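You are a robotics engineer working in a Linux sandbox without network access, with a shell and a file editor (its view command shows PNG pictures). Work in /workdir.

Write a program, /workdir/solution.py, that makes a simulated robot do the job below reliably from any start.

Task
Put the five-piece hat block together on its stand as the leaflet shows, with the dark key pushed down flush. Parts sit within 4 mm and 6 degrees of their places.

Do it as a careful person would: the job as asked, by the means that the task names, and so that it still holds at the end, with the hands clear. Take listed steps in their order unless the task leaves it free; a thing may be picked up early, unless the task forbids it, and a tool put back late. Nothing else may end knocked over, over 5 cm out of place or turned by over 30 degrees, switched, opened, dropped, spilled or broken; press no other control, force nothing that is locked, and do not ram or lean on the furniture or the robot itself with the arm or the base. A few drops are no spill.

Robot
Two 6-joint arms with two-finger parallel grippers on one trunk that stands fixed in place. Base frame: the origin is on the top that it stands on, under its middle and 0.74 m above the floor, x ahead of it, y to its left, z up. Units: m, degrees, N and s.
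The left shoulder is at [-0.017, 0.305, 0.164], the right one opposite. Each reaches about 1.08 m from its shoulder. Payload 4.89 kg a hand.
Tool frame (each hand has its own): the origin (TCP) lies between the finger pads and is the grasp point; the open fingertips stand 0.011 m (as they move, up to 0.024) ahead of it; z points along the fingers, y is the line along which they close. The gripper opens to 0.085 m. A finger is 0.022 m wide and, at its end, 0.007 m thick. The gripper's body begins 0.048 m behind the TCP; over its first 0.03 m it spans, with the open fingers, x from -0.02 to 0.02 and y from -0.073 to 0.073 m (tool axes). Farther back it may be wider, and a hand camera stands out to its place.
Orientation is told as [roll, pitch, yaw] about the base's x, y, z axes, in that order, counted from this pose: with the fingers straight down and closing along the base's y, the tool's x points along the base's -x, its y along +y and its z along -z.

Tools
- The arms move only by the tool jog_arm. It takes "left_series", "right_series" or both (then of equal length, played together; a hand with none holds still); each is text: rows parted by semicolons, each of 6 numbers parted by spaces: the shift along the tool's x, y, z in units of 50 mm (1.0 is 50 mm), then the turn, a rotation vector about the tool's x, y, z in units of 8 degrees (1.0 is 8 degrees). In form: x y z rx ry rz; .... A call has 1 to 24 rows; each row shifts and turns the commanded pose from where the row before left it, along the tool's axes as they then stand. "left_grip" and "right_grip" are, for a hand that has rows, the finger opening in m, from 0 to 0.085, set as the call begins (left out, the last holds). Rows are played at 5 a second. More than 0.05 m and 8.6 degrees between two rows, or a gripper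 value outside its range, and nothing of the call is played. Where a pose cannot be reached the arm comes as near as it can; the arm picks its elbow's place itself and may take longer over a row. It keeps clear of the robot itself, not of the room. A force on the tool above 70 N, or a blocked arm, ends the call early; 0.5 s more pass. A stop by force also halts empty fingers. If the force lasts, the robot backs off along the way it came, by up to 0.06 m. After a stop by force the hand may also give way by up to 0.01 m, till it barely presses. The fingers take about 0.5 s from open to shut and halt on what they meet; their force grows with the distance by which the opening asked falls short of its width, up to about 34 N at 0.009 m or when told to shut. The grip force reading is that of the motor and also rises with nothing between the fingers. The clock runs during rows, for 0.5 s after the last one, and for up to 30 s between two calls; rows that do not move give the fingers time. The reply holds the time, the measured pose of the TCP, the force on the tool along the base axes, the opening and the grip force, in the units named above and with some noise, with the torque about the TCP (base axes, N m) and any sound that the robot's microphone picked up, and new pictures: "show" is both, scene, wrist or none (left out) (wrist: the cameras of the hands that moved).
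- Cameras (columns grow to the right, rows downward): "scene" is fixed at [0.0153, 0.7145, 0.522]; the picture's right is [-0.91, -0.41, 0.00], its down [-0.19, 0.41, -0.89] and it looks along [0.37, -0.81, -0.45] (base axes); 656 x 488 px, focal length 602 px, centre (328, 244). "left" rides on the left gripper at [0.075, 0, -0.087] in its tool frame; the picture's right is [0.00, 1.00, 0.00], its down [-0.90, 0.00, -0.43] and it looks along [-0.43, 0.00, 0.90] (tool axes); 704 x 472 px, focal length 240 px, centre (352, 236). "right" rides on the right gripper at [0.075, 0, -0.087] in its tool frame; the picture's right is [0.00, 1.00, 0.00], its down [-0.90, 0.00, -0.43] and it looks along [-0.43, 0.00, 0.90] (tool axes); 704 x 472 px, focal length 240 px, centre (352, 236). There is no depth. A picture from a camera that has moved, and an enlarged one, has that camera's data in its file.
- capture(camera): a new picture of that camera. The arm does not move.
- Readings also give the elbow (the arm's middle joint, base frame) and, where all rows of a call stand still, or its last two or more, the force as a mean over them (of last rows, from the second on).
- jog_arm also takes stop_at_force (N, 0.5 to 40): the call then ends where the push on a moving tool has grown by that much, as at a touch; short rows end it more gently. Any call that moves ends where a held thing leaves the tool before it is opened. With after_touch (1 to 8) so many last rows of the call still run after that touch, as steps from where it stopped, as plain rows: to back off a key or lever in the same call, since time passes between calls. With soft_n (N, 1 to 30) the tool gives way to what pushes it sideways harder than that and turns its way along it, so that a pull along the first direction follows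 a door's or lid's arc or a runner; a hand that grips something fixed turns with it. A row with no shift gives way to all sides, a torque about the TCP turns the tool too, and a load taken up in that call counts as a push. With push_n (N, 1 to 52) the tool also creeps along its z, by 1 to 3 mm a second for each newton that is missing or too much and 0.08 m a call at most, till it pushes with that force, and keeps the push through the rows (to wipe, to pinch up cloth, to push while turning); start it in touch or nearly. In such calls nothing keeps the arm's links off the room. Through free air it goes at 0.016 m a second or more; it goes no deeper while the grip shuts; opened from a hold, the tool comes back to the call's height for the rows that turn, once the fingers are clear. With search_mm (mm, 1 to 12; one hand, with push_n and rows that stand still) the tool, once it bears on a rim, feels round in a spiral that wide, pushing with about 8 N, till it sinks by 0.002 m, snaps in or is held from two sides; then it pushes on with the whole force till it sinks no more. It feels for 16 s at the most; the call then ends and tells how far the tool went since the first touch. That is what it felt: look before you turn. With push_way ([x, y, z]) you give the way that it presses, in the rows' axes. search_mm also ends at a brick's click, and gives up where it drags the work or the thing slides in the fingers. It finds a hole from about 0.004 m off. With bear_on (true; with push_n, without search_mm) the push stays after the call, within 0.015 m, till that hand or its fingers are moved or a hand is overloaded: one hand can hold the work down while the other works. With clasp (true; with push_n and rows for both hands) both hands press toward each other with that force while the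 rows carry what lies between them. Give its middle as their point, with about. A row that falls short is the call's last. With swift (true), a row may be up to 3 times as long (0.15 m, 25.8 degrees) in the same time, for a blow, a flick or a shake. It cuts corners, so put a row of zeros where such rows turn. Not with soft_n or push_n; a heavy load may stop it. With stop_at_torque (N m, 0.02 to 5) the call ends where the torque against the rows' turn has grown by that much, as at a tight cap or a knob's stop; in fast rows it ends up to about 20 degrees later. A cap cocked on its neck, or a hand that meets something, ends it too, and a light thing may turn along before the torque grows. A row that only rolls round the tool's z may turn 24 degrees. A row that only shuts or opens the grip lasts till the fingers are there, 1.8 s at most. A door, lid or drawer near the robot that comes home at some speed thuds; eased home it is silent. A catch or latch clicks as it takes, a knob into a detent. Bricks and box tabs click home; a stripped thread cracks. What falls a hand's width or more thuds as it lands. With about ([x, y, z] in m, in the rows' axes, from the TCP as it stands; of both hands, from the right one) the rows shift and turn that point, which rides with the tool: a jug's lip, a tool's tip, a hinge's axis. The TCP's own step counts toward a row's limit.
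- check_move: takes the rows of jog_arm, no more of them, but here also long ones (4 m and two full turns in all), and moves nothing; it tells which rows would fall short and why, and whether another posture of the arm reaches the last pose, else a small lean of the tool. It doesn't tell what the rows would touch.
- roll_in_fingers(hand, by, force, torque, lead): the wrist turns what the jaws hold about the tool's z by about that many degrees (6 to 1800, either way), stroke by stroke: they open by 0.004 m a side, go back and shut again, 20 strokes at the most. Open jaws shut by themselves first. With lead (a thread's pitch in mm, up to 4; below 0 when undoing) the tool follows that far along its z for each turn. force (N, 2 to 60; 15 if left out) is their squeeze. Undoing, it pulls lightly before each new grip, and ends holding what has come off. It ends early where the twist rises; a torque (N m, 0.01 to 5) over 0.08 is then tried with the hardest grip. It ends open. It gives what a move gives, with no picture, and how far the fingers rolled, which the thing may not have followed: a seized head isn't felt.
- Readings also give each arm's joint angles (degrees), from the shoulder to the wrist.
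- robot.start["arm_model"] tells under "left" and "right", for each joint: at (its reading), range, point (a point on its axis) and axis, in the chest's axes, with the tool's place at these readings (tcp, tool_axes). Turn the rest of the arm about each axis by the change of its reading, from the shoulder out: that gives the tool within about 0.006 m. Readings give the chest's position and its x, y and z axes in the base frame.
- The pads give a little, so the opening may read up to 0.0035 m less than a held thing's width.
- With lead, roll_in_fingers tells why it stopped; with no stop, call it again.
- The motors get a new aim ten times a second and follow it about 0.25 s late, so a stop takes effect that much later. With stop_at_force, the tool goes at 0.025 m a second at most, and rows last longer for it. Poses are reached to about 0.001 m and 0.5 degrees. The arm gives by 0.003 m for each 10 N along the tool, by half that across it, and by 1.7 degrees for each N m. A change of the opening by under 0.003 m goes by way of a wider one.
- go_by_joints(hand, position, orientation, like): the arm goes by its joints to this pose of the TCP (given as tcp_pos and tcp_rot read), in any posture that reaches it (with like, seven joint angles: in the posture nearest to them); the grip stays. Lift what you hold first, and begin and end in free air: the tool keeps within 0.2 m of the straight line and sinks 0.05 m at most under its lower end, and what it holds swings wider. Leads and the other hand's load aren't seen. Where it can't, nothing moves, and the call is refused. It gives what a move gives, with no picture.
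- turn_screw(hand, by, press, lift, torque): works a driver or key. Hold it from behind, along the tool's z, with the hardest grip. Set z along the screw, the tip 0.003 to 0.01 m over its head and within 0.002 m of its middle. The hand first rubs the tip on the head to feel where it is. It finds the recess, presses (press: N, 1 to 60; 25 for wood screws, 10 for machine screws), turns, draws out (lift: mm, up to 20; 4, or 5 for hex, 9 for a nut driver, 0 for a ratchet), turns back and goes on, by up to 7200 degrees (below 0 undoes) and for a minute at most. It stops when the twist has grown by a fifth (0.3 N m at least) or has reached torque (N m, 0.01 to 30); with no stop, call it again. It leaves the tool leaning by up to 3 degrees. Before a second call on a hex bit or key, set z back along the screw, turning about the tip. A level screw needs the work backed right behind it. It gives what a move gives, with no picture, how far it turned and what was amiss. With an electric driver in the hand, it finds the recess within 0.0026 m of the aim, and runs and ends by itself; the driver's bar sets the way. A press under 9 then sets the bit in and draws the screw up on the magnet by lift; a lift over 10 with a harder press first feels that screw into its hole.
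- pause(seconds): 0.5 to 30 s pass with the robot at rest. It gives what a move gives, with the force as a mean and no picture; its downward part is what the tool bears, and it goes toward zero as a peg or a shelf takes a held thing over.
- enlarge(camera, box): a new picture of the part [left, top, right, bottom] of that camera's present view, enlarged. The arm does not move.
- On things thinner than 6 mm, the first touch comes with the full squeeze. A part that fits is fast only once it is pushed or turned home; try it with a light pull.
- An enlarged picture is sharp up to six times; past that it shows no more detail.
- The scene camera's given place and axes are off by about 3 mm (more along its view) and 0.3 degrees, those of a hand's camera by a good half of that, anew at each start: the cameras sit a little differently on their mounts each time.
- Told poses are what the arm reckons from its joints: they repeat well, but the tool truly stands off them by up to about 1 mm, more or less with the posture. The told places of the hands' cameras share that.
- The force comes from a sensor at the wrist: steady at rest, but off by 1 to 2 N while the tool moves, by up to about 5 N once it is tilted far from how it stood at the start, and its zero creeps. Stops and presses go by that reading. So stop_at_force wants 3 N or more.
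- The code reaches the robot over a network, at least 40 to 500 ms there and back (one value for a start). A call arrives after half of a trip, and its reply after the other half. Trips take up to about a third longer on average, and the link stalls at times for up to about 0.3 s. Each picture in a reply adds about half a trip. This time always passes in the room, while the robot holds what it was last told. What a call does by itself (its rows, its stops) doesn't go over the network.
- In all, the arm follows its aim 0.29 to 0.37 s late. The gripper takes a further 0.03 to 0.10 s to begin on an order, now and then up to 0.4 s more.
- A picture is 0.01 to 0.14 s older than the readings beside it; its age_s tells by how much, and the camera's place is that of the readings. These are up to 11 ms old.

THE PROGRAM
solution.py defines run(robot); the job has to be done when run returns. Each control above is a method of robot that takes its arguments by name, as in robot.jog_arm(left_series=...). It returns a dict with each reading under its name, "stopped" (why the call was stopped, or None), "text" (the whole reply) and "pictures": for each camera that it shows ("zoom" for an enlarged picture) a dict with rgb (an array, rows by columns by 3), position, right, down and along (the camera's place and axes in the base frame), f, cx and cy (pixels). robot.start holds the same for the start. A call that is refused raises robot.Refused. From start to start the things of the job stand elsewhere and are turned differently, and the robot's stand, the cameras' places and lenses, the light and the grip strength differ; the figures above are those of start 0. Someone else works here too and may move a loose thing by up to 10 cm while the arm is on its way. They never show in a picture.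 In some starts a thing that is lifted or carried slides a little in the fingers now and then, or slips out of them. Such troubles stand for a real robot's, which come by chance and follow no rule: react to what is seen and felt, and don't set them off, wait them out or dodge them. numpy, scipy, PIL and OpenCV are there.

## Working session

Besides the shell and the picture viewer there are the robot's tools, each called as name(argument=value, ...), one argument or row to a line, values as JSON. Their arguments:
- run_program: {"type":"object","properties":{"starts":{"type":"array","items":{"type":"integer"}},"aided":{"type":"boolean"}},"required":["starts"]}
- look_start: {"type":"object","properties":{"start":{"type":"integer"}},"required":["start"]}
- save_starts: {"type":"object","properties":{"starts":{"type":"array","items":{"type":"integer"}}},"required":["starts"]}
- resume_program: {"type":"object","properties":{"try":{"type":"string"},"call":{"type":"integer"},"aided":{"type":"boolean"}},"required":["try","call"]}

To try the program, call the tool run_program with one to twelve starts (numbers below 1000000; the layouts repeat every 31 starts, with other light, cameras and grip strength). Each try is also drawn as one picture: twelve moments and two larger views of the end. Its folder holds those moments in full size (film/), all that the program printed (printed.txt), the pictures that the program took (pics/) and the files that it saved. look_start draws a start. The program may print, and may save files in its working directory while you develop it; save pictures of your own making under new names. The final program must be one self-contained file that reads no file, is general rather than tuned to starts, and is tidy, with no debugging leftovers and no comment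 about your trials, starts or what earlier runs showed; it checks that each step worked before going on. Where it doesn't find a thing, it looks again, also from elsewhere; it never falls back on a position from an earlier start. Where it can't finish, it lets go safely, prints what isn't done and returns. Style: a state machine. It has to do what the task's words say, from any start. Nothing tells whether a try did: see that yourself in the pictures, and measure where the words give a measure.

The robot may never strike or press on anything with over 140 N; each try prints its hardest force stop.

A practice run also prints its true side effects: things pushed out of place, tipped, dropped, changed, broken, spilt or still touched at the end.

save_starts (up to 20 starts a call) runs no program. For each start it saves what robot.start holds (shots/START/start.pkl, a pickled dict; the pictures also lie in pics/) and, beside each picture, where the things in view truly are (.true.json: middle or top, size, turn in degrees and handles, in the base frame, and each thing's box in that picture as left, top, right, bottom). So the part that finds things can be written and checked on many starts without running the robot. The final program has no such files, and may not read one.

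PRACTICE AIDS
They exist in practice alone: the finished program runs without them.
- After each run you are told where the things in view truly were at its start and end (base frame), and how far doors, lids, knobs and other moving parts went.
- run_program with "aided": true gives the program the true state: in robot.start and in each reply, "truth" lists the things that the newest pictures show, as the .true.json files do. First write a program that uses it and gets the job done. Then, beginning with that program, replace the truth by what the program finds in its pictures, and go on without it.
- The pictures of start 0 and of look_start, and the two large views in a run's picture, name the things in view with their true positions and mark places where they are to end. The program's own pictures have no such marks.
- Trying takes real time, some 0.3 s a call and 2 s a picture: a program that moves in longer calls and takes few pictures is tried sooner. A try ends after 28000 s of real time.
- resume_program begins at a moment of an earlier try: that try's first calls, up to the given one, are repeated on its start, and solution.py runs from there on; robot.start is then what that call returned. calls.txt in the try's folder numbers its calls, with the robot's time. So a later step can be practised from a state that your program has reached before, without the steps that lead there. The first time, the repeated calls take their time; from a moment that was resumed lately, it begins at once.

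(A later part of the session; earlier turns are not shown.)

```bash
cd /workdir && ls && wc -l src/*.py && cat build.py && cat t2.py && cat t20.py
```

```text
build.py
cj.py
dev
drops.py
ds.py
e1.py
e2.py
e3.py
e4.py
e5.py
e6.py
e7.py
ed.py
fake.py
fix.json
lg.sh
lib.py
log.txt
m1.py
m10.py
m11.py
m2.py
m3.py
m4.py
m5.py
m6.py
m7.py
m8.py
m9.py
meas.py
mkfix.py
mont.py
o1.txt
o2.txt
par.sh
phys.py
pics
runs
sf.py
shots
solution.py
src
src_021
src_022
src_v1
st.py
start0
t1.py
t10.py
t11.py
t12.py
t13.py
t14.py
t15.py
t16.py
t17.py
t18.py
t19.py
t2.py
t20.py
t3.py
t4.py
t5.py
t6.py
t7.py
t8.py
t9.py
tab.py
tools.py
v
why.py
    93 src/a_head.py
   221 src/b_shapes.py
   146 src/c_arm.py
    58 src/d_view.py
   255 src/e_find.py
   326 src/f_cell.py
   387 src/g_plan.py
   561 src/h_job.py
  2047 total
import sys,glob
# build.py [dev files...] -> solution.py ; lib.py always holds the plain concatenation
src=''.join(open(f).read() for f in sorted(glob.glob('/workdir/src/*.py')))
open('/workdir/lib.py','w').write(src)
if sys.argv[1:]!=['lib']:
    open('/workdir/solution.py','w').write(src+''.join('\n\n'+open(f).read() for f in sys.argv[1:]))
# runs the whole state machine offline: true poses, kinematic robot, seeing stubbed out
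import sys,time,os
os.environ['OMP_NUM_THREADS']='1'; os.environ['OPENBLAS_NUM_THREADS']='1'
from ds import *
import fake,lib
FIX=json.load(open('/workdir/fix.json'))
def scene(s):
    T=truth_parts(s)
    for name,c,e in FIX.get(str(s),[]):
        m=[p for p in T if p.shape.name==name]; p=min(m,key=lambda p:np.linalg.norm(p.centre*1000-c)) if m else None
        if p is None or np.linalg.norm(p.centre*1000-c)>30: p=Part(SHAPES[name]); T.append(p)
        else: c=p.centre*1000
        R=turn('xyz',*e); p.pose=pose_of(np.array(c)/1000-apply(R,p.shape.centre))@R
    for p in T:
        if p.shape in (SHORT,LONG,KEY,PEG) and p.lowest<0: p.pose=shift(z=-p.lowest)@p.pose
    return T
class V:
    def __init__(s,arm): s.eye=(arm.pose@CAMERA)[:3,3]
    def shows(s,p): return np.ones(len(p),bool)
def stub(m):
    m.fit=lambda freedom,*a,**k:{p:(0.8,1.0) for p in freedom}
    m.Cell.picture=lambda self,arm,around=None:V(arm)
    m.slid_pose=lambda part,*a:part.pose
stub(lib)
def trial(s,T=None):
    robot=fake.Fake(s); job=Job(robot); cell=job.cell; T=T or scene(s); robot.job=job; out=[]
    for th in cell.things:
        m=[p for p in T if p.shape is th.shape]
        if m: th.pose=m[0].pose; T.remove(m[0])
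    if job.leaflet.pose is None: job.leaflet.pose=shift(0.6,0.06)
    job.parts=[p for p in job.parts if p.pose is not None]; cell.things=[p for p in cell.things if p.pose is not None]
    for arm in cell.arms: job.rise(arm,0.33)
    take=job.take
    def t():
        tr=job.transfer; out.append('%s:%s%s%.0f'%(tr.part.shape.name[:3],tr.arm.hand[0],'' if tr.seat is not None else '*' if tilt_of(tr.goal)<5 else '~',tr.cost)); return take()
    tip=job.tip_up
    def tp():
        tr=job.transfer; out.append('tip:%s'%tr.arm.hand[0]); tr.arm.play([tr.tool(0,-.03),*tr.stroke()]); tr.arm.line(tr.arm.pose@shift(z=-.09)); tr.part.pose=tr.upright; return job.choose
    job.tip_up=tp
    def sh():
        tr=job.transfer; out.append('shove'); tr.part.pose=pose_of(tr.way*tr.distance)@tr.part.pose; return job.choose
    job.shove=sh
    job.take=t; lib.print=lambda *a:out.append('['+' '.join(map(str,a))[:60]+']') if 'together' not in a[0] else None
    t0=time.time(); job.run(); print(s,' '.join(out),'%.0fs %d calls'%(time.time()-t0,robot.calls),flush=True); return job
if __name__=='__main__':
    for s in map(int,sys.argv[1:]) if sys.argv[1:] else range(31): trial(s)
# offline state machine with measurement noise
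from t2 import *
import t2
def noisy(p,rng,mm,deg):
    tw=np.r_[rng.normal(size=3)*mm*MM,np.radians(rng.normal(size=3)*deg*(.5,.5,1))]
    if p.shape in FLAT_ON_TABLE: tw[2:5]=0; tw[5]*=.4
    return nudged(p.pose,tw,p.centre)
def one(s,seed):
    rng=np.random.default_rng(seed*100+s); T=scene(s); true={}
    for p in T:
        t=p.pose; p.pose=noisy(p,rng,1.6,1.0); true[p.pose.tobytes()]=t
    def fit(freedom,*a,**k):
        for p in freedom:
            if freedom[p][0] is FREE:
                c=[t for t in true.values() if p.like(Part(p.shape,t),0.012,180) and gap(t,p.pose,p.shape.centre)[0]<0.012]
                if c and p.shape is not PEG: p.pose=c[0]
                p.pose=noisy(p,rng,0.9,0.4)
        return {p:(0.8,1.0) for p in freedom}
    lib.fit=fit
    init=Cell.__init__
    def ini(self,robot): init(self,robot); self.random=np.random.default_rng(seed)
    Cell.__init__=ini
    print('seed',seed,end=' '); trial(s,T); Cell.__init__=init
if __name__=='__main__':
    for seed in eval(sys.argv[1]):
        for s in eval(sys.argv[2]): one(s,seed)
```

```bash
cd /workdir && cat src/a_head.py src/b_shapes.py src/c_arm.py
```

```text
"""Assembles the five-piece hat block on its stand.

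The leaflet's order is: brass peg, oval collar, two short pieces, two long pieces, dark key.
Things are found by fitting edge models to the hand cameras' pictures, every motion is checked
against a model of both arms and of the table, and the job itself is the state machine in Job.
Lengths are in metres and angles in degrees, unless a line says otherwise. Poses are 4x4 matrices.
"""
import itertools
from contextlib import contextmanager
from dataclasses import dataclass

import cv2
import numpy as np
from scipy.linalg import block_diag
from scipy.spatial import ConvexHull
from scipy.spatial.distance import cdist
from scipy.spatial.transform import Rotation

MM = 0.001
UP = np.array([0.0, 0.0, 1.0])
HANDS = ("left", "right")


# ---------------------------------------------------------------------------------------------
# Poses
# ---------------------------------------------------------------------------------------------

def pose_of(place=(0, 0, 0), axes=None):
    pose = np.eye(4)
    pose[:3, 3] = place
    if axes is not None:
        pose[:3, :3] = axes
    return pose


def shift(x=0.0, y=0.0, z=0.0):
    return pose_of((x, y, z))


def turn(order, *angles):
    return pose_of(axes=Rotation.from_euler(order, np.squeeze(angles), degrees=True).as_matrix())


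def inverse(pose):
    return pose_of(-pose[:3, :3].T @ pose[:3, 3], pose[:3, :3].T)


def apply(pose, points):
    return np.asarray(points) @ pose[:3, :3].T + pose[:3, 3]


def unit(vectors):
    return vectors / (np.linalg.norm(vectors, axis=-1, keepdims=True) + 1e-12)


def dot(a, b):
    return (a * b).sum(-1)


def nudged(pose, twist, pivot):
    """The pose shifted by twist[:3] and turned about the pivot by twist[3:] (radians)."""
    axes = cv2.Rodrigues(np.asarray(twist[3:], float))[0]
    return pose_of(pivot + twist[:3] - axes @ pivot, axes) @ pose


def twist_between(start, end, point=(0, 0, 0)):
    """The shift of a point of the frame, and the frame's turn (radians), from start to end."""
    spin = Rotation.from_matrix(end[:3, :3] @ start[:3, :3].T).as_rotvec()
    return np.r_[apply(end, point) - apply(start, point), spin]


def gap(start, end, point=(0, 0, 0)):
    """Distance and angle between two poses."""
    twist = twist_between(start, end, point)
    return np.linalg.norm(twist[:3]), np.degrees(np.linalg.norm(twist[3:]))


def straight(start, end, steps):
    """Poses on the straight way from start (left out) to end."""
    twist = twist_between(start, end)
    return [nudged(start, twist * k / steps, start[:3, 3]) for k in range(1, steps + 1)]


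def tilt_of(pose):
    return np.degrees(np.arccos(np.clip(pose[2, 2], -1, 1)))


def heading_of(pose):
    return np.degrees(np.arctan2(pose[1, 0], pose[0, 0]))


FINGERS_DOWN = turn("y", 180)


# ---------------------------------------------------------------------------------------------
# Shapes
# ---------------------------------------------------------------------------------------------

def sphere_directions(count):
    height = 1 - (2 * np.arange(count) + 1) / count
    angle = np.arange(count) * np.pi * (3 - 5 ** 0.5)
    radius = np.sqrt(1 - height ** 2)
    return np.stack([radius * np.cos(angle), radius * np.sin(angle), height], 1)


class Solid:
    """A convex body, as the planes that bound it."""

    def __init__(self, corners_mm):
        corners = np.reshape(corners_mm, (-1, 3)) * MM
        hull = ConvexHull(corners)
        faces = unit(np.unique(np.round(hull.equations[:, :3], 3), axis=0))
        self.normals = np.vstack([faces, sphere_directions(60)]).astype(np.float32)
        self.offsets = (corners @ self.normals.T).max(0).astype(np.float32)
        self.faces = len(faces)
        self.centre = (corners.min(0) + corners.max(0)) / 2
        self.radius = np.linalg.norm(corners - self.centre, axis=1).max()

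    def distance(self, points):
        return (points.astype(np.float32) @ self.normals.T - self.offsets).max(1)

    def hides(self, points, eye):
        """Which of the points have the body between them and the eye."""
        rays = unit(eye - points)
        offset = self.centre - points
        along = dot(offset, rays).clip(0)
        hidden = np.linalg.norm(offset - rays * along[:, None], axis=1) < self.radius
        if hidden.any():
            normals = self.normals[:self.faces].T
            room = self.offsets[:self.faces] - 0.4 * MM - points[hidden] @ normals
            rate = rays[hidden] @ normals
            reach = room / np.where(np.abs(rate) < 1e-9, 1e-9, rate)
            enter = np.where(rate < -1e-9, reach, 0).max(1)
            hidden[hidden] = enter < np.where(rate >= -1e-9, reach, np.inf).min(1)
        return hidden


class Shape:
    """A body skinned over a stack of anticlockwise rings (mm), with points along its edges.

    rests: the turns that lay it on a side on which it can lie; twins: the turns that leave it
    looking the same.
    """

    def __init__(self, name, rings, solids, rests=(), twins=(), spacing=2.5, hides_itself=False):
        rings = np.array(rings, float) * MM
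        self.name, self.spacing, self.hides_itself = name, spacing * MM, hides_itself
        self.solids = [Solid(corners) for corners in solids]
        self.rests, self.twins = [np.eye(4), *rests], [np.eye(4), *twins]
        corners = rings.reshape(-1, 3)
        self.corners = corners[ConvexHull(corners).vertices]
        self.centre = (corners.min(0) + corners.max(0)) / 2
        self.radius = np.linalg.norm(corners - self.centre, axis=1).max()
        self.height = corners[:, 2].max()

        beside = np.roll(rings, -1, 1)
        faces = unit(np.cross(beside[1:] - rings[:-1], rings[1:] - beside[:-1]))
        lid = np.broadcast_to(UP, faces[:1].shape)
        below, above = (faces[-1:], faces[:1]) if np.allclose(rings[0], rings[-1]) else (-lid, lid)
        skin = np.concatenate([below, faces, above])
        start, end, first, second = (np.vstack([a.reshape(-1, 3), b.reshape(-1, 3)]) for a, b in (
            (rings, rings[:-1]), (beside, rings[1:]), (skin[1:], np.roll(faces, 1, 1)), (skin[:-1], faces)))
        length = np.linalg.norm(end - start, axis=1) * (dot(first, second) < 0.99999)
        total = np.cumsum(length)
        marks = np.arange(spacing * MM / 2, total[-1], spacing * MM)
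        edge = np.searchsorted(total, marks)
        self.tangents = unit(end - start)[edge]
        self.points = end[edge] - self.tangents * (total[edge] - marks)[:, None]
        self.first, self.second = first[edge], second[edge]
        self.sharp = dot(self.first, self.second) < np.cos(np.radians(32))
        self.convex = dot(np.cross(self.first, self.second), self.tangents) > 0
        # Edges that run close together look like one, so each counts for less.
        close = (cdist(self.points, self.points) < 4.5 * MM) & (np.abs(self.tangents @ self.tangents.T) > 0.9) & self.sharp
        self.showing = np.where(self.sharp, 1 / (close.sum(1) * spacing / 9).clip(1), self.convex * 1.0)
        grid = np.mgrid[tuple(slice(a, b, 0.008) for a, b in zip(corners.min(0), corners.max(0)))].reshape(3, -1).T
        depth = np.min([solid.distance(grid) for solid in self.solids], 0)
        surface = np.vstack([self.points, grid[(depth < 1e-4) & (depth > -0.008)]])
        self.skin = surface[np.unique(np.round(surface / 0.018), axis=0, return_index=True)[1]]

    def edges_seen_from(self, eye):
        """Indices of the edge points that show as outline or crease from the eye."""
        rays = eye - self.points
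        first, second = dot(self.first, rays) > 0, dot(self.second, rays) > 0
        seen = np.flatnonzero((self.convex & (first != second)) | (self.sharp & first & second))
        for solid in self.solids if self.hides_itself else ():
            seen = seen[~solid.hides(self.points[seen], eye)]
        return seen


def oval(a, b, z, count=48):
    angle = np.arange(count) * 2 * np.pi / count
    return np.stack([a * np.cos(angle), b * np.sin(angle), np.full(count, z)], 1)


def oblong(a, b, z):
    return np.array([(a, -b, z), (a, b, z), (-a, b, z), (-a, -b, z)], float)


# The crown is an oval of 94 by 80 mm half-axes that narrows upward: (height in mm, scale).
CROWN = ((0, 0.982), (1.6, 1), (28, 0.997), (50, 0.986), (70, 0.968), (85.8, 0.934), (96.8, 0.885),
         (103.9, 0.82), (108.3, 0.73), (110, 0.61))
HALF_TURN = turn("z", 180)


def make_short():
    rings = []
    for z, scale in CROWN:
        arc = [(94 * np.sqrt(scale ** 2 - (y / 80) ** 2), y, z) for y in np.linspace(-21.5, 21.5, 5)]
        rings.append([*arc, (32, 21.5, z), (32, -21.5, z)])
    return Shape("short piece", rings, [rings], rests=[turn("x", 90), turn("x", -90), turn("y", -90), turn("y", 87)])


def make_long():
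    def ring(z, scale, count):
        angle = np.linspace(-1, 1, count) * np.arccos(22 / (80 * scale))
        return [(-94 * scale * np.sin(a), 80 * scale * np.cos(a), z) for a in angle]

    rings = [ring(z, scale, 21) + [(-7, 22, z), (-7, 28, z), (7, 28, z), (7, 22, z)] for z, scale in CROWN]
    solid = [ring(*CROWN[k], 9) for k in (0, 3, 5, 7, 9)]
    return Shape("long piece", rings, [solid], rests=[turn("x", 90), turn("x", -88)])


def make_key():
    def ring(z, inset, rib):
        a, b, c = 31.5 - inset, 21.5 - inset, 27 - inset
        half = [(a, -b), (a, b), (rib, b), (rib, c), (-rib, c), (-rib, b)]
        return [(side * x, side * y, z) for side in (1, -1) for x, y in half]

    rings = np.array([ring(0, 3, 6), ring(8, 0, 6), ring(109.3, 0, 6), ring(110, 0.6, 5.4)])
    return Shape("key", rings, [rings[:, [0, 1, 6, 7]], rings[:, [3, 4, 9, 10]]], twins=[HALF_TURN], hides_itself=True,
                 rests=[turn("y", 90), turn("x", 90)])


def make_peg():
    rings = [oval(r, r, z, 20) for r, z in ((6.5, 0), (8, 1.5), (8, 46.5), (6.5, 48))]
    return Shape("peg", rings, [rings], rests=[turn("y", 90), turn("y", 62)], twins=[shift(z=0.048) @ turn("x", 180)], spacing=1.5)


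def make_collar():
    rings = np.array([oval(95 + d, 81 + d, z) for d, z in ((0, 0), (12, 0), (12, 22), (10, 24), (2, 24), (0, 22), (0, 0))])
    solids = [rings[:, np.arange(k, k + 4) % 48] for k in range(0, 48, 3)]
    return Shape("collar", rings, solids, twins=[HALF_TURN], spacing=4)


def make_stand():
    steps = ((34, 0), (34, 18), (29, 24), (0, 24), (0, 28), (-2, 30))
    rings = np.array([oval(94 + d, 80 + d, z) for d, z in steps] + [oval(8.5, 8.5, 30), oval(8.5, 8.5, 29.9)])
    return Shape("stand", rings, [rings[:3, ::2], rings[3:6, ::2]], twins=[HALF_TURN], spacing=4, hides_itself=True)


def make_leaflet():
    rings = [[(x + 3, -210, z), (x + 3, 210, z), (x, 210, z), (x, -210, z)] for x, z in ((-95, 2), (57, 264))]
    return Shape("leaflet", rings, [np.vstack([*rings, oblong(97, 210, 0)])], spacing=8)


def make_board(name, a, b, *fittings):
    rings = [oblong(a, b, 0), oblong(a, b, 8), oblong(a - 8, b - 8, 8), oblong(a - 8, b - 8, 7.7)]
    return Shape(name, rings, [rings[:2], *fittings], twins=[HALF_TURN], spacing=10)


SHORT, LONG, KEY, PEG = make_short(), make_long(), make_key(), make_peg()
COLLAR, STAND, LEAFLET = make_collar(), make_stand(), make_leaflet()
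PIECE_BOARD = make_board("piece board", 145, 140)
COLLAR_BOARD = make_board("collar board", 135, 120, [oblong(15, 15, 8), oblong(15, 15, 20)])
BOARDS = (PIECE_BOARD, COLLAR_BOARD)
FLAT_ON_TABLE = (LEAFLET, STAND, *BOARDS)
PLATEAU, RIM, HOLE_FLOOR, BOARD = 0.030, 0.024, 0.006, 0.008


@dataclass(eq=False)
class Part:
    shape: Shape
    pose: np.ndarray = None
    seat: np.ndarray = None     # its pose on the stand, once it has been put there
    last_seen: "Part" = None    # as it was when it went missing

    @property
    def centre(self):
        return apply(self.pose, self.shape.centre)

    @property
    def lowest(self):
        return apply(self.pose, self.shape.corners)[:, 2].min()

    def lose(self):
        self.last_seen, self.pose, self.seat = Part(self.shape, self.pose), None, None

    def like(self, other, distance, angle):
        """Whether another part of this shape stands in about the same way at about the same place."""
        if np.linalg.norm(self.centre - other.centre) > distance:
            return False
        if self.shape is PEG:
            return abs(self.pose[:3, 2] @ other.pose[:3, 2]) > np.cos(np.radians(angle))
        return min(gap(self.pose @ twin, other.pose)[1] for twin in self.shape.twins) < angle

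    def distance(self, points, radii=0.0, within=0.05):
        """The least distance of some balls from the part, or `within` if none is nearer."""
        local, radii = apply(inverse(self.pose), points), np.broadcast_to(radii, len(points))
        near = np.linalg.norm(local - self.shape.centre, axis=1) - radii < self.shape.radius + within
        local, radii, least = local[near], radii[near], within
        for solid in self.shape.solids:
            near = np.linalg.norm(local - solid.centre, axis=1) - radii < solid.radius + least
            if near.any():
                least = min(least, (solid.distance(local[near]) - radii[near]).min())
        return least

    def hides(self, points, eye):
        back = inverse(self.pose)
        local, eye = apply(back, points), apply(back, eye)
        hidden = np.zeros(len(points), bool)
        for solid in self.shape.solids:
            hidden |= solid.hides(local, eye)
        return hidden


# ---------------------------------------------------------------------------------------------
# The arms: kinematics, and their bodies as balls (rows of x, y, z, radius)
# ---------------------------------------------------------------------------------------------

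UPPER_ARM, FOREARM, WRIST_SIDE, WRIST_LINK, TOOL_LENGTH = 0.425, 0.392, 0.134, 0.100, 0.2424
SHOULDER = np.array([0.06, -0.42, 0.164])       # of the right arm; the left is its mirror image
JOINT_LOW = np.array([-165, -90, 12, -60, 22, -174])
JOINT_HIGH = np.array([165, 107, 158.5, 265, 158, 174])
TRUNK_BALLS = 15                                # so many of an arm's first balls are its base and shoulder
WIDE_OPEN = 0.085
HAND_PICTURE = np.array([704, 472])
CAMERA = pose_of((0.075, 0, -0.087), np.array([(0, 1, 0), (-0.9026, 0, -0.4305), (-0.4305, 0, 0.9026)]).T)


def ball_row(start, end, radius, count):
    return np.c_[np.linspace(start, end, count), np.full(count, radius)]


MAST = np.vstack([ball_row((0, 0, 0.02), (0, 0, 0.06), 0.047, 2),
                  ball_row((-0.1, -0.014, 0.102), (0.06, -0.014, 0.102), 0.017, 11),
                  ball_row((-0.1, 0.014, 0.102), (0.06, 0.014, 0.102), 0.017, 11),
                  ball_row((0, 0, 0.11), (-0.18, 0, 0.8), 0.022, 27), [(-0.14, 0, 0.93, 0.11)]])


def fingertip(width):
    """How far the fingertips stand ahead of the TCP at this opening."""
    return np.sqrt(0.057 ** 2 - (width / 2 - 0.006) ** 2) - 0.0326


def hand_balls(width):
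    """The gripper in the tool frame. The last two balls are its camera."""
    y, z, rows = width / 2 / MM, fingertip(width) / MM, []
    rows.append(ball_row((-7, y + 3.5, z - 4), (7, y + 3.5, z - 4), 4, 3))
    for x in (-1, 1):
        rows.append(ball_row((4.5 * x, y + 6.8, z - 12), (4.5 * x, y + 6.8, z - 39), 6.8, 4))
        rows.append(ball_row((6 * x, y + 9, z - 47), (6 * x, y + 25, z - 51), 8.5, 2))
        rows.append(ball_row((5 * x, y + 27, z - 60), (5 * x, 57 + y / 5, -66 - 0.55 * y), 8.5, 4))
        rows.append(ball_row((11 * x, y + 2, z - 56), (11 * x, 13, -82), 8, 4))
        rows.append(np.array([(5 * x, 10, -62, 14), (0, 24, -82, 21), (16 * x, 16, -110, 17)]))
    half = np.vstack(rows)
    rest = [(0, 0, -128, 40), (0, 0, -155, 42), (-41, 0, -94, 18), (-41, 0, -112, 18), (55, 0, -113, 10), (81, 0, -99, 25)]
    return np.vstack([half, half * (1, -1, 1, 1), rest]) * MM


class Kinematics:
    """One arm, elbow up. Joint angles come as rows of six."""

    def __init__(self, hand):
        self.mirror = np.array([1.0, -1.0 if hand == "left" else 1.0, 1.0])
        self.flip = np.outer(np.r_[self.mirror, 1], np.r_[self.mirror, 1])

    @staticmethod
    def links(joints):
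        q = np.radians(np.atleast_2d(joints)).T[..., None]
        out = np.cos(q[0]) * (1, 0, 0) + np.sin(q[0]) * (0, 1, 0)
        side = np.cross(UP, out)
        elbow = SHOULDER + UPPER_ARM * (np.sin(q[1]) * out + np.cos(q[1]) * UP)
        wrist = elbow + FOREARM * (np.sin(q[1] + q[2]) * out + np.cos(q[1] + q[2]) * UP)
        dip = q[1] + q[2] - q[3]
        link = np.cos(dip) * out - np.sin(dip) * UP
        z = np.cos(q[4]) * side - np.sin(q[4]) * (np.sin(dip) * out + np.cos(dip) * UP)
        x = -np.cos(q[5]) * link - np.sin(q[5]) * np.cross(z, link)
        return out, side, elbow, wrist, link, x, z

    def tool(self, joints):
        _, side, _, wrist, link, x, z = self.links(joints)
        poses = np.tile(np.eye(4), (len(z), 1, 1))
        poses[:, :3] = np.stack([x, np.cross(z, x), z, wrist + WRIST_SIDE * side + WRIST_LINK * link + TOOL_LENGTH * z], 2)
        return poses * self.flip

    def joints(self, poses):
        """Joint angles for tool poses; NaN where the arm cannot get there."""
        poses = np.reshape(poses, (-1, 4, 4)) * self.flip
        x, z = poses[:, :3, 0], poses[:, :3, 2]
        centre = poses[:, :3, 3] - TOOL_LENGTH * z - SHOULDER
        with np.errstate(invalid="ignore"):
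            q0 = np.arctan2(centre[:, 1], centre[:, 0]) - np.arcsin(WRIST_SIDE / np.hypot(centre[:, 0], centre[:, 1]))
            out = np.stack([np.cos(q0), np.sin(q0), 0 * q0], 1)
            dip = np.arctan2(-dot(z, out), -z[:, 2])
            link = np.cos(dip)[:, None] * out - np.sin(dip)[:, None] * UP
            far, high = dot(centre - WRIST_LINK * link, out), centre[:, 2] - WRIST_LINK * link[:, 2]
            q2 = np.arccos((far ** 2 + high ** 2 - UPPER_ARM ** 2 - FOREARM ** 2) / (2 * UPPER_ARM * FOREARM))
            q1 = np.arctan2(far, high) - np.arctan2(FOREARM * np.sin(q2), UPPER_ARM + FOREARM * np.cos(q2))
            q4 = np.arccos(dot(z, np.cross(UP, out)))
            q5 = np.arctan2(-dot(np.cross(z, link), x), -dot(link, x))
        return np.degrees(np.stack([q0, q1, q2, q1 + q2 - dip, q4, q5], 1))

    def allows(self, joints):
        """Which rows the arm can take up.

        Besides the joints' ranges: the wrist stays ahead of where the first joint could flip, and
        the hand bends far back only with its narrow side toward the forearm.
        """
        out, _, _, wrist, link, _, _ = self.links(joints)
        ahead = dot(wrist + WRIST_LINK * link - SHOULDER, out) > 0.07
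        cramped = (joints[:, 4] > 145) & (np.abs(joints[:, 5] % 180 - 57) < 45)
        return ((joints > JOINT_LOW) & (joints < JOINT_HIGH)).all(-1) & ahead & ~cramped

    def body(self, joints, bulky=False):
        """Balls of the arm for each row of joints: (base and shoulder, upper arm, forearm and wrist).

        bulky: as far out as the arm bumps into things, which is farther than it looks.
        """
        out, side, elbow, wrist, link, _, z = self.links(joints)
        shoulder = SHOULDER + 0 * side
        centre = wrist + WRIST_SIDE * side + WRIST_LINK * link
        more = 0.018 * bulky

        def row(start, end, radius, count):
            places = np.linspace(start, end, count, axis=1) * self.mirror
            return np.concatenate([places, np.full((*places.shape[:2], 1), radius)], 2)

        root = [row(shoulder - 0.15 * UP, shoulder - 0.15 * UP, 0.077, 1),
                row(shoulder - 0.09 * UP, shoulder + 0.02 * UP, 0.063 + more, 4),
                row(shoulder + 0.04 * side, shoulder + 0.155 * side, 0.061 + more / 2, 7)]
        upper = [row(shoulder + 0.138 * side, elbow + 0.138 * side, 0.088 if bulky else 0.056, 12),
                 row(elbow, elbow + 0.16 * side, 0.062 + more, 4)]
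        outer = [row(0.85 * elbow + 0.15 * wrist, wrist, 0.046 + more, 9),
                 row(wrist - 0.02 * side, wrist + WRIST_SIDE * side, 0.046 + more, 5),
                 row(centre - 0.13 * link, centre, 0.046 + more, 4),
                 row(centre - 0.03 * z, centre + 0.065 * z, 0.045 + more, 4)]
        return tuple(np.concatenate(rows, 1) for rows in (root, upper, outer))


def carried_balls(poses, balls):
    """Balls given in the tool frame, at each of the tool's poses."""
    poses = np.reshape(poses, (-1, 4, 4))
    places = balls[:, :3] @ poses[:, :3, :3].transpose(0, 2, 1) + poses[:, None, :3, 3]
    return np.concatenate([places, np.broadcast_to(balls[:, 3:], (*places.shape[:2], 1))], 2)


def lowest_of(balls):
    return (balls[..., 2] - balls[..., 3]).min()


def ball_gap(some, others, within=0.05):
    """The least distance between two sets of balls, or `within` if none is nearer."""
    for _ in range(2):
        low, high = (others[:, :3] - others[:, 3:]).min(0) - within, (others[:, :3] + others[:, 3:]).max(0) + within
        near = some[((some[:, :3] + some[:, 3:] > low) & (some[:, :3] - some[:, 3:] < high)).all(1)]
        if not len(near):
            return within
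        some, others = others, near
    return min(within, (cdist(some[:, :3], others[:, :3]) - some[:, 3:] - others[:, 3]).min())
```

```bash
cd /workdir && python3 build.py dev/log.py && (nohup python3 t2.py $(seq 0 15) > o1.txt 2>&1 &) ; (nohup python3 t2.py $(seq 16 30) > o2.txt 2>&1 &) ; cat src/d_view.py src/e_find.py
```

```text
# ---------------------------------------------------------------------------------------------
# Pictures
# ---------------------------------------------------------------------------------------------

class View:
    """One picture, with its camera's pose and the robot's own depth in it."""

    def __init__(self, picture, robot_balls):
        axes = np.array([picture["right"], picture["down"], picture["along"]]).T
        self.pose = pose_of(picture["position"], Rotation.from_matrix(axes).as_matrix())
        self.focal, self.middle = picture["f"], np.array([picture["cx"], picture["cy"]]) - 0.5
        self.rgb = np.ascontiguousarray(picture["rgb"])
        self.size = np.array(self.rgb.shape[1::-1])

        # Brass stands out by its yellowness. Edges are kept as doubled angles, so that both senses are one.
        smooth = cv2.GaussianBlur(self.rgb.astype(np.float32), (0, 0), 0.7 + self.focal / 3000)
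        self.yellow = (smooth[..., 1] - smooth[..., 2]) / (smooth[..., 1] + 20)
        layers = np.dstack([np.sqrt(smooth + 4), 8 * self.yellow])
        across, down = cv2.Sobel(layers, -1, 1, 0, scale=1 / 8), cv2.Sobel(layers, -1, 0, 1, scale=1 / 8)
        self.edges = np.dstack([(across ** 2 - down ** 2).mean(2), (2 * across * down).mean(2)])
        self.edges /= max(0.15, 2.2 * np.median(np.linalg.norm(self.edges, axis=2)) ** 0.5) ** 2

        pixels = np.stack(np.meshgrid(*(np.arange(0, n, 4) + 1.5 for n in self.size)), -1)
        rays = unit(np.dstack([(pixels - self.middle) / self.focal, np.ones(pixels.shape[:2])])).astype(np.float32)
        self.robot_depth = np.full(pixels.shape[:2], np.inf, np.float32)
        for centre, radius in zip(apply(inverse(self.pose), robot_balls[:, :3]), robot_balls[:, 3] + 1.5 * MM):
            if centre[2] > 0 and centre @ centre > radius ** 2:
                covered = rays @ centre.astype(np.float32) > np.sqrt(centre @ centre - radius ** 2)
                self.robot_depth[covered] = np.minimum(self.robot_depth[covered], np.linalg.norm(centre) - radius)

    @property
    def eye(self):
        return self.pose[:3, 3]

    def project(self, points):
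        local = apply(inverse(self.pose), points)
        return self.middle + self.focal * local[..., :2] / local[..., 2:].clip(1e-3)

    def shows(self, points):
        """Which of the points are in the picture and not behind the robot."""
        pixels = self.project(points)
        cells = pixels.clip(0, self.size - 1).astype(int) // 4
        inside = ((pixels > 3) & (pixels < self.size - 4)).all(-1)
        return inside & (self.robot_depth[cells[..., 1], cells[..., 0]] > np.linalg.norm(points - self.eye, axis=-1))

    def ridges(self):
        """The edge field thinned to lines and saturated."""
        power = np.linalg.norm(self.edges, axis=2)
        angle = np.arctan2(self.edges[..., 1], self.edges[..., 0]) / 2
        u, v = np.meshgrid(*(np.arange(n, dtype=np.float32) for n in self.size))
        sides = [sample(power, u + k * np.cos(angle), v + k * np.sin(angle)) for k in (1, -1)]
        return self.edges * ((power >= np.maximum(*sides)) * power / (power ** 2 + 2))[..., None]


def sample(image, u, v):
    return cv2.remap(image, u.astype(np.float32, copy=False), v.astype(np.float32, copy=False), cv2.INTER_LINEAR)


# ---------------------------------------------------------------------------------------------
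# Finding and measuring things
# ---------------------------------------------------------------------------------------------

# How far a thing may be from where it is thought to be: mm along x, y, z and degrees about them.
FREE, KNOWN, SEATED = (20, 20, 10, 10, 10, 20), (4, 4, 1, 0.5, 0.5, 3), (2, 2, 0.5, 0.3, 0.3, 2)
FLAT, STILL = (20, 20, 0.1, 0.03, 0.03, 20), (4, 4, 0.1, 0.03, 0.03, 1)
IN_FINGERS = (1.2, 0.6, 3, 1.5, 2, 0.8)


def visible_edges(part, view, others):
    """Indices of the part's edge points that nothing hides in the view."""
    seen = part.shape.edges_seen_from(apply(inverse(part.pose), view.eye))
    seen = seen[view.shows(apply(part.pose, part.shape.points[seen]))]
    for other in others:
        if other is not part and other.pose is not None and len(seen):
            seen = seen[~other.hides(apply(part.pose, part.shape.points[seen]), view.eye)]
    return seen


def match_edges(part, seen, view, camera, reach):
    """For edge points of the part, the best picture edge across each within about the reach.

    Returns the points, the direction in space in which each is measured, how far the picture edge
    lies that way, the size of a pixel there and a weight from 0 to 1.
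    """
    points = apply(part.pose, part.shape.points[seen])
    local = apply(inverse(camera), points)
    tangents = part.shape.tangents[seen] @ (camera[:3, :3].T @ part.pose[:3, :3]).T
    plane = np.cross(local, tangents)
    facing = np.linalg.norm(plane, axis=1) / np.linalg.norm(local, axis=1)
    normals = unit(plane[:, :2])
    pixel = local[:, 2] / view.focal * np.linalg.norm(plane[:, :2], axis=1) / (np.linalg.norm(plane, axis=1) + 1e-12) + 1e-9
    spread = np.hypot(reach / pixel, 0.5).clip(0, 20)[:, None]
    steps = np.arange(-1, 1.001, 1 / np.ceil(4 * np.median(spread) + 3)) * (2 * np.median(spread) + 1.5)
    u, v = (view.middle + view.focal * local[:, :2] / local[:, 2:]).T[..., None] + normals.T[..., None] * steps
    field = sample(view.edges, u, v)
    power = field[..., 0] * (normals[:, :1] ** 2 - normals[:, 1:] ** 2) + field[..., 1] * 2 * normals[:, :1] * normals[:, 1:]
    aligned = (power / (np.linalg.norm(field, axis=2) + 1e-6)).clip(0)[:, 1:-1]
    before, here, after = power[:, :-2], power[:, 1:-1], power[:, 2:]
    offsets = steps[1:-1] + (steps[1] - steps[0]) * ((after - before) / (2 * (2 * here - before - after) + 1e-6)).clip(-0.5, 0.5)
    weights = ((here >= before) & (here > after)) * aligned ** 2 * here.clip(0) / (here.clip(0) + 1) * np.exp(-0.5 * (offsets / spread) ** 2)
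    best = np.arange(len(seen)), weights.argmax(1)
    directions = unit(plane) @ camera[:3, :3].T * np.sign(dot(plane[:, :2], normals))[:, None]
    return points, directions, offsets[best] * pixel, pixel, weights[best], facing


def fit(freedom, views, others=(), reaches=(8, 6, 4, 3, 2, 1.5, 1, 0.7, 0.5), riders=()):
    """Move parts till their edges lie on those of the pictures; the cameras may give a little too.

    freedom maps each part to how far it may be off: (x, y, z in mm, turns about x, y, z), along
    the base's axes or along those given after it. The riders move as one with the last part.
    Returns for each part the share of its edges in view that the pictures confirm, and how many
    metres of edge are in view.
    """
    parts, starts = list(freedom), [part.pose for part in freedom]
    bodies = [*enumerate(parts), *((len(parts) - 1, rider) for rider in riders)]
    scale = np.array([MM] * 3 + [np.radians(1)] * 3)
    priors = []
    for spread, *axes in freedom.values():
        frame = np.kron(np.eye(2), axes[0][:3, :3] if axes else np.eye(3))
        priors.append(frame @ np.diag((scale * spread) ** -2.0) @ frame.T)
    priors += [np.diag((scale * (1.5, 1.5, 1.5, 0.2, 0.2, 0.2)) ** -2.0)] * len(views)
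    cameras, seen = [view.pose for view in views], {}
    for step, reach in enumerate(reaches):
        matrix = block_diag(*priors)
        pull = matrix @ np.concatenate([twist_between(part.pose, start, part.shape.centre) for part, start in zip(parts, starts)]
                                       + [twist_between(camera, view.pose) for camera, view in zip(cameras, views)])
        found = np.zeros((len(parts), 2))
        pivots = [part.centre for part in parts]
        for (i, part), (k, view) in itertools.product(bodies, enumerate(views)):
            if step % 3 == 0:
                seen[part, k] = visible_edges(part, view, {*parts, *others})
            edges = seen[part, k]
            if len(edges) < 4:
                continue
            points, directions, offsets, pixel, weights, facing = match_edges(part, edges, view, cameras[k], reach * MM)
            lengths = part.shape.spacing * part.shape.showing[edges] * facing * np.minimum(1, 1.5 * MM / pixel)
            found[i] += lengths @ weights, lengths.sum()
            weights = weights * lengths / 0.008 / ((0.4 * pixel) ** 2 + (0.3 * MM) ** 2 + (0.3 * reach * MM) ** 2)
            rows = np.c_[directions, np.cross(points - pivots[i], directions), -directions, np.cross(directions, points - view.eye)]
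            slots = np.r_[6 * i + np.arange(6), 6 * (len(parts) + k) + np.arange(6)]
            matrix[np.ix_(slots, slots)] += rows.T @ (rows * weights[:, None])
            pull[slots] += rows.T @ (weights * offsets)
        twists = np.linalg.solve(matrix, pull).reshape(-1, 6)
        for i, part in bodies:
            part.pose = nudged(part.pose, twists[i], pivots[i])
        cameras = [nudged(camera, twist, camera[:3, 3]) for camera, twist in zip(cameras, twists[len(parts):])]
    return {part: (shown / (length + 0.02), length) for part, (shown, length) in zip(parts, found)}


def hanging(tool):
    """The frame at the TCP whose y axis is that of the fingers and whose z axis points down."""
    across = unit(np.cross(tool[:3, 1], -UP))
    return pose_of(tool[:3, 3], np.stack([across, tool[:3, 1], np.cross(across, tool[:3, 1])], 1))


def slid_pose(part, tool, view, others):
    """The pose of a held part: as before, unless the view clearly shows that it has slid."""
    frame, others, ranked = hanging(tool), [other for other in others if other is not part], []
    for x, z, angle in itertools.product((0, -8, 8), (0, 10, 20), (0, -12, 12)):
        start = frame @ shift(x * MM, 0, z * MM) @ turn("y", angle) @ inverse(frame) @ part.pose
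        trial = Part(part.shape, start)
        share, _ = fit({trial: (IN_FINGERS, frame)}, [view], others, (6, 5, 4, 3, 2, 1.5, 1, 0.7))[trial]
        distance, angle = gap(part.pose, trial.pose, apply(inverse(part.pose), tool[:3, 3]))
        ranked.append((share - 2 * distance - 0.002 * angle - 0.06 * bool(ranked), trial.pose if ranked else start))
    return max(ranked, key=lambda entry: entry[0])[1]


def colour_of(part, views, others):
    """The redness and the yellowness of what the pictures show where the part should be."""
    inner = apply(part.pose, part.shape.centre + 0.5 * (part.shape.skin - part.shape.centre))
    colours = [np.full((1, 3), 128)]
    for view in views:
        points = inner[view.shows(inner)]
        for other in others:
            points = points[~other.hides(points, view.eye)]
        pixels = view.project(points).round().astype(int)
        colours.append(view.rgb[pixels[:, 1], pixels[:, 0]])
    red, green, blue = np.vstack(colours).T
    return np.median((red - green) / (red - blue + 1).clip(1)), np.median((green - blue) / (green + 20))


class Search:
    """Looks for a shape anywhere in a region, in every way that it can stand or lie."""

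    def __init__(self, views, known):
        self.views, self.known, self.random = views, known, np.random.default_rng(0)
        self.ridges, self.masks, self.maps = [], [], {}
        for view in views:
            mask = cv2.resize(np.uint8(np.isinf(view.robot_depth)), view.size, interpolation=cv2.INTER_NEAREST)
            ridges = view.ridges()
            for part in known:
                corners = apply(inverse(view.pose) @ part.pose, part.shape.corners)
                if part.shape.height > 0.04 and corners[:, 2].min() > 0.01:
                    outline = cv2.convexHull(np.int32(view.project(apply(part.pose, part.shape.corners)).clip(-5000, 5000)))
                    cv2.fillConvexPoly(mask, outline, 0)
                    cv2.polylines(mask, [outline], True, 0, 2)
                seen = visible_edges(part, view, ())
                ends = part.shape.points[seen, None] + part.shape.tangents[seen, None] * part.shape.spacing * np.array([[-0.6], [0.6]])
                claimed = cv2.polylines(np.zeros_like(mask), np.int32(view.project(apply(part.pose, ends)).round()), False, 1, 4)
                ridges[claimed > 0] *= 0.2
            self.ridges.append(ridges * mask[..., None])
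            self.masks.append(mask.astype(np.float32))

    def blurred(self, k, tolerance):
        if (k, tolerance) not in self.maps:
            view = self.views[k]
            sigma = max(0.8, tolerance * view.focal / (1.1 * view.eye[2]))
            field = cv2.GaussianBlur(self.ridges[k], (0, 0), sigma) * sigma * 2.5
            field /= np.linalg.norm(field, axis=2, keepdims=True).clip(0.8)
            self.maps[k, tolerance] = np.dstack([field * self.masks[k][..., None], self.masks[k]]).astype(np.float32)
        return self.maps[k, tolerance]

    def support(self, shape, turns, places, tolerance, count):
        """For each pose, the share of the shape's edges that have picture edges near them."""
        some = np.searchsorted(np.cumsum(shape.showing), (np.arange(count) + self.random.random(count)) / count * shape.showing.sum())
        points, tangents, first, second = (np.float32(a[some]) for a in (shape.points, shape.tangents, shape.first, shape.second))
        found, shown = np.zeros((2, len(places)))
        for k, view in enumerate(self.views):
            within = np.flatnonzero(view.shows(places + turns @ shape.centre) | (shape.radius > 0.1))
            for batch in np.array_split(within, len(within) // 500 + 1) if len(within) else ():
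                eyes = np.float32(np.einsum("nij,ni->nj", turns[batch], view.eye - places[batch]))
                front, back = eyes @ first.T > dot(first, points), eyes @ second.T > dot(second, points)
                seen = (shape.convex[some] & (front != back)) | (shape.sharp[some] & front & back)
                axes = np.float32(view.pose[:3, :3].T @ turns[batch]).transpose(1, 0, 2)
                x, y, z = axes @ points.T + np.float32(apply(inverse(view.pose), places[batch])).T[..., None]
                dx, dy, dz = axes @ tangents.T
                z = 1 / z.clip(0.02)
                x, y = x * z, y * z
                dx, dy = dx - x * dz, dy - y * dz
                middle = np.float32(view.middle)
                field = sample(self.blurred(k, tolerance), x * float(view.focal) + middle[0], y * float(view.focal) + middle[1])
                along = (field[..., 0] * (dy * dy - dx * dx) - 2 * field[..., 1] * dx * dy) / (dx * dx + dy * dy + 1e-9)
                worth = np.minimum(1, (view.focal * z[:, 0] / 600) ** 2) / seen.sum(1).clip(4)
                found[batch] += (along * seen).sum(1) * worth
                shown[batch] += (field[..., 2] * seen).sum(1) * worth
        return found / (shown + 1)

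    def brass(self, shape, turns, places, tolerance, count):
        """For each pose of the peg, how much its axis shows the colour of brass."""
        points = places[:, None] + turns[:, None, :, 2] * np.linspace(0.1, 0.9, 5)[:, None] * shape.height
        found, shown = np.zeros((2, len(places)))
        for view, mask in zip(self.views, self.masks):
            brass = cv2.GaussianBlur((view.yellow * 4 - 1.4).clip(0, 1) * mask, (0, 0), 0.4 * tolerance * view.focal / view.eye[2])
            for batch in np.array_split(np.arange(len(places)), len(places) // 20000 + 1):
                pixels = view.project(points[batch])
                found[batch] += sample(brass, pixels[..., 0], pixels[..., 1]).mean(1)
                shown[batch] += sample(mask, pixels[..., 0], pixels[..., 1]).mean(1)
        return found / (shown + 1)

    def candidates(self, shape, low, high, wanted):
        grid = float(np.clip(shape.radius / 3.5, 0.008, 0.018))
        spots = np.mgrid[low[0]:high[0]:grid, low[1]:high[1]:grid].reshape(2, -1).T
        ground = np.full(len(spots), BOARD / 2)
        for thing in self.known:
            covered = thing.shape.solids[0].distance(apply(inverse(thing.pose), np.c_[spots, ground])) < 0
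            if thing.shape is STAND and shape not in FLAT_ON_TABLE:
                ground[covered] = PLATEAU
            elif thing.shape is LEAFLET and not covered.all():
                spots, ground = spots[~covered], ground[~covered]
        turns, places = [], []
        for rest in shape.rests:
            corners = apply(rest, shape.corners - shape.centre)
            twinned = any(abs((rest @ twin @ rest.T)[0, 0] + 1) < 0.01 and (rest @ twin @ rest.T)[2, 2] > 0.99 for twin in shape.twins)
            for heading in np.arange(0, 180 if twinned else 360, 360 if shape is PEG and rest[2, 2] > 0.9 else 20):
                axes = (turn("z", heading) @ rest)[:3, :3]
                turns.append(np.broadcast_to(axes, (len(spots), 3, 3)))
                places.append(np.c_[spots, ground - corners[:, 2].min()] - axes @ shape.centre)
        turns, places = np.concatenate(turns), np.concatenate(places)
        for tolerance, count, keep, brood in ((0.008, 40, 3000, 4), (0.008, 100, 1500, 6), (0.005, 100, 800, 8), (0.005, 120, 400, 10),
                                              (0.003, 140, 300, 10), (0.003, 140, 300, 0)):
            score = (self.brass if shape is PEG else self.support)(shape, turns, places, tolerance, count)
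            centres = places + turns @ shape.centre
            order = np.argsort(-score)[:20 * keep]
            cells = np.round(centres[order, :2] / 0.03) @ (1, 1000)
            sort = np.argsort(cells, kind="stable")
            rank = np.empty(len(order))
            rank[sort] = np.arange(len(order)) - np.searchsorted(cells[sort], cells[sort])
            order = order[rank < keep / 25][:keep]
            turns, centres = turns[order], centres[order]
            if brood:
                wobble = self.random.normal(size=(brood, len(order), 6)) * (np.arange(brood) > 0)[:, None, None]
                wobble = wobble.reshape(-1, 6) * tolerance * np.r_[0.6, 0.6, 0.3, np.array([0.3, 0.3, 0.7]) / shape.radius]
                turns = Rotation.from_rotvec(wobble[:, 3:]).as_matrix() @ np.tile(turns, (brood, 1, 1))
                centres = np.tile(centres, (brood, 1)) + wobble[:, :3]
            places = centres - turns @ shape.centre
        best = []
        for axes, place in zip(turns, places):
            part = Part(shape, pose_of(place, axes))
            if len(best) < wanted and not any(part.like(other, 0.015, 25) for other in best):
                best.append(part)
        return best

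    def best(self, shape, low, high, guesses=()):
        """The pose at which the shape is seen most surely, and how surely, from 0 to 1."""
        found, most = None, 0.0
        for part in [*self.candidates(shape, low, high, 8), *(Part(shape, pose) for pose in guesses)]:
            if shape in FLAT_ON_TABLE:
                part.pose = pose_of(part.pose[:3, 3] * (1, 1, 0)) @ turn("z", heading_of(part.pose))
            share, length = fit({part: (FLAT if shape in FLAT_ON_TABLE else FREE,)}, self.views, self.known)[part]
            merit = share * length / (length + 6 * shape.radius)
            if merit > most and self.plausible(part):
                found, most = part.pose, merit
        return found, most

    def plausible(self, part):
        """Whether it has the right colour, rests on something and is not inside another thing."""
        skin = apply(part.pose, part.shape.skin)
        nearest = min((other.distance(skin) for other in self.known), default=1)
        red, yellow = colour_of(part, self.views, self.known)
        coloured = {PEG: yellow > 0.36, KEY: red - yellow > 0.2, SHORT: red - yellow < 0.22, LONG: red - yellow < 0.22}
        return coloured.get(part.shape, True) and nearest > -0.009 and -0.008 < part.lowest and min(nearest, part.lowest) < 0.012
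```

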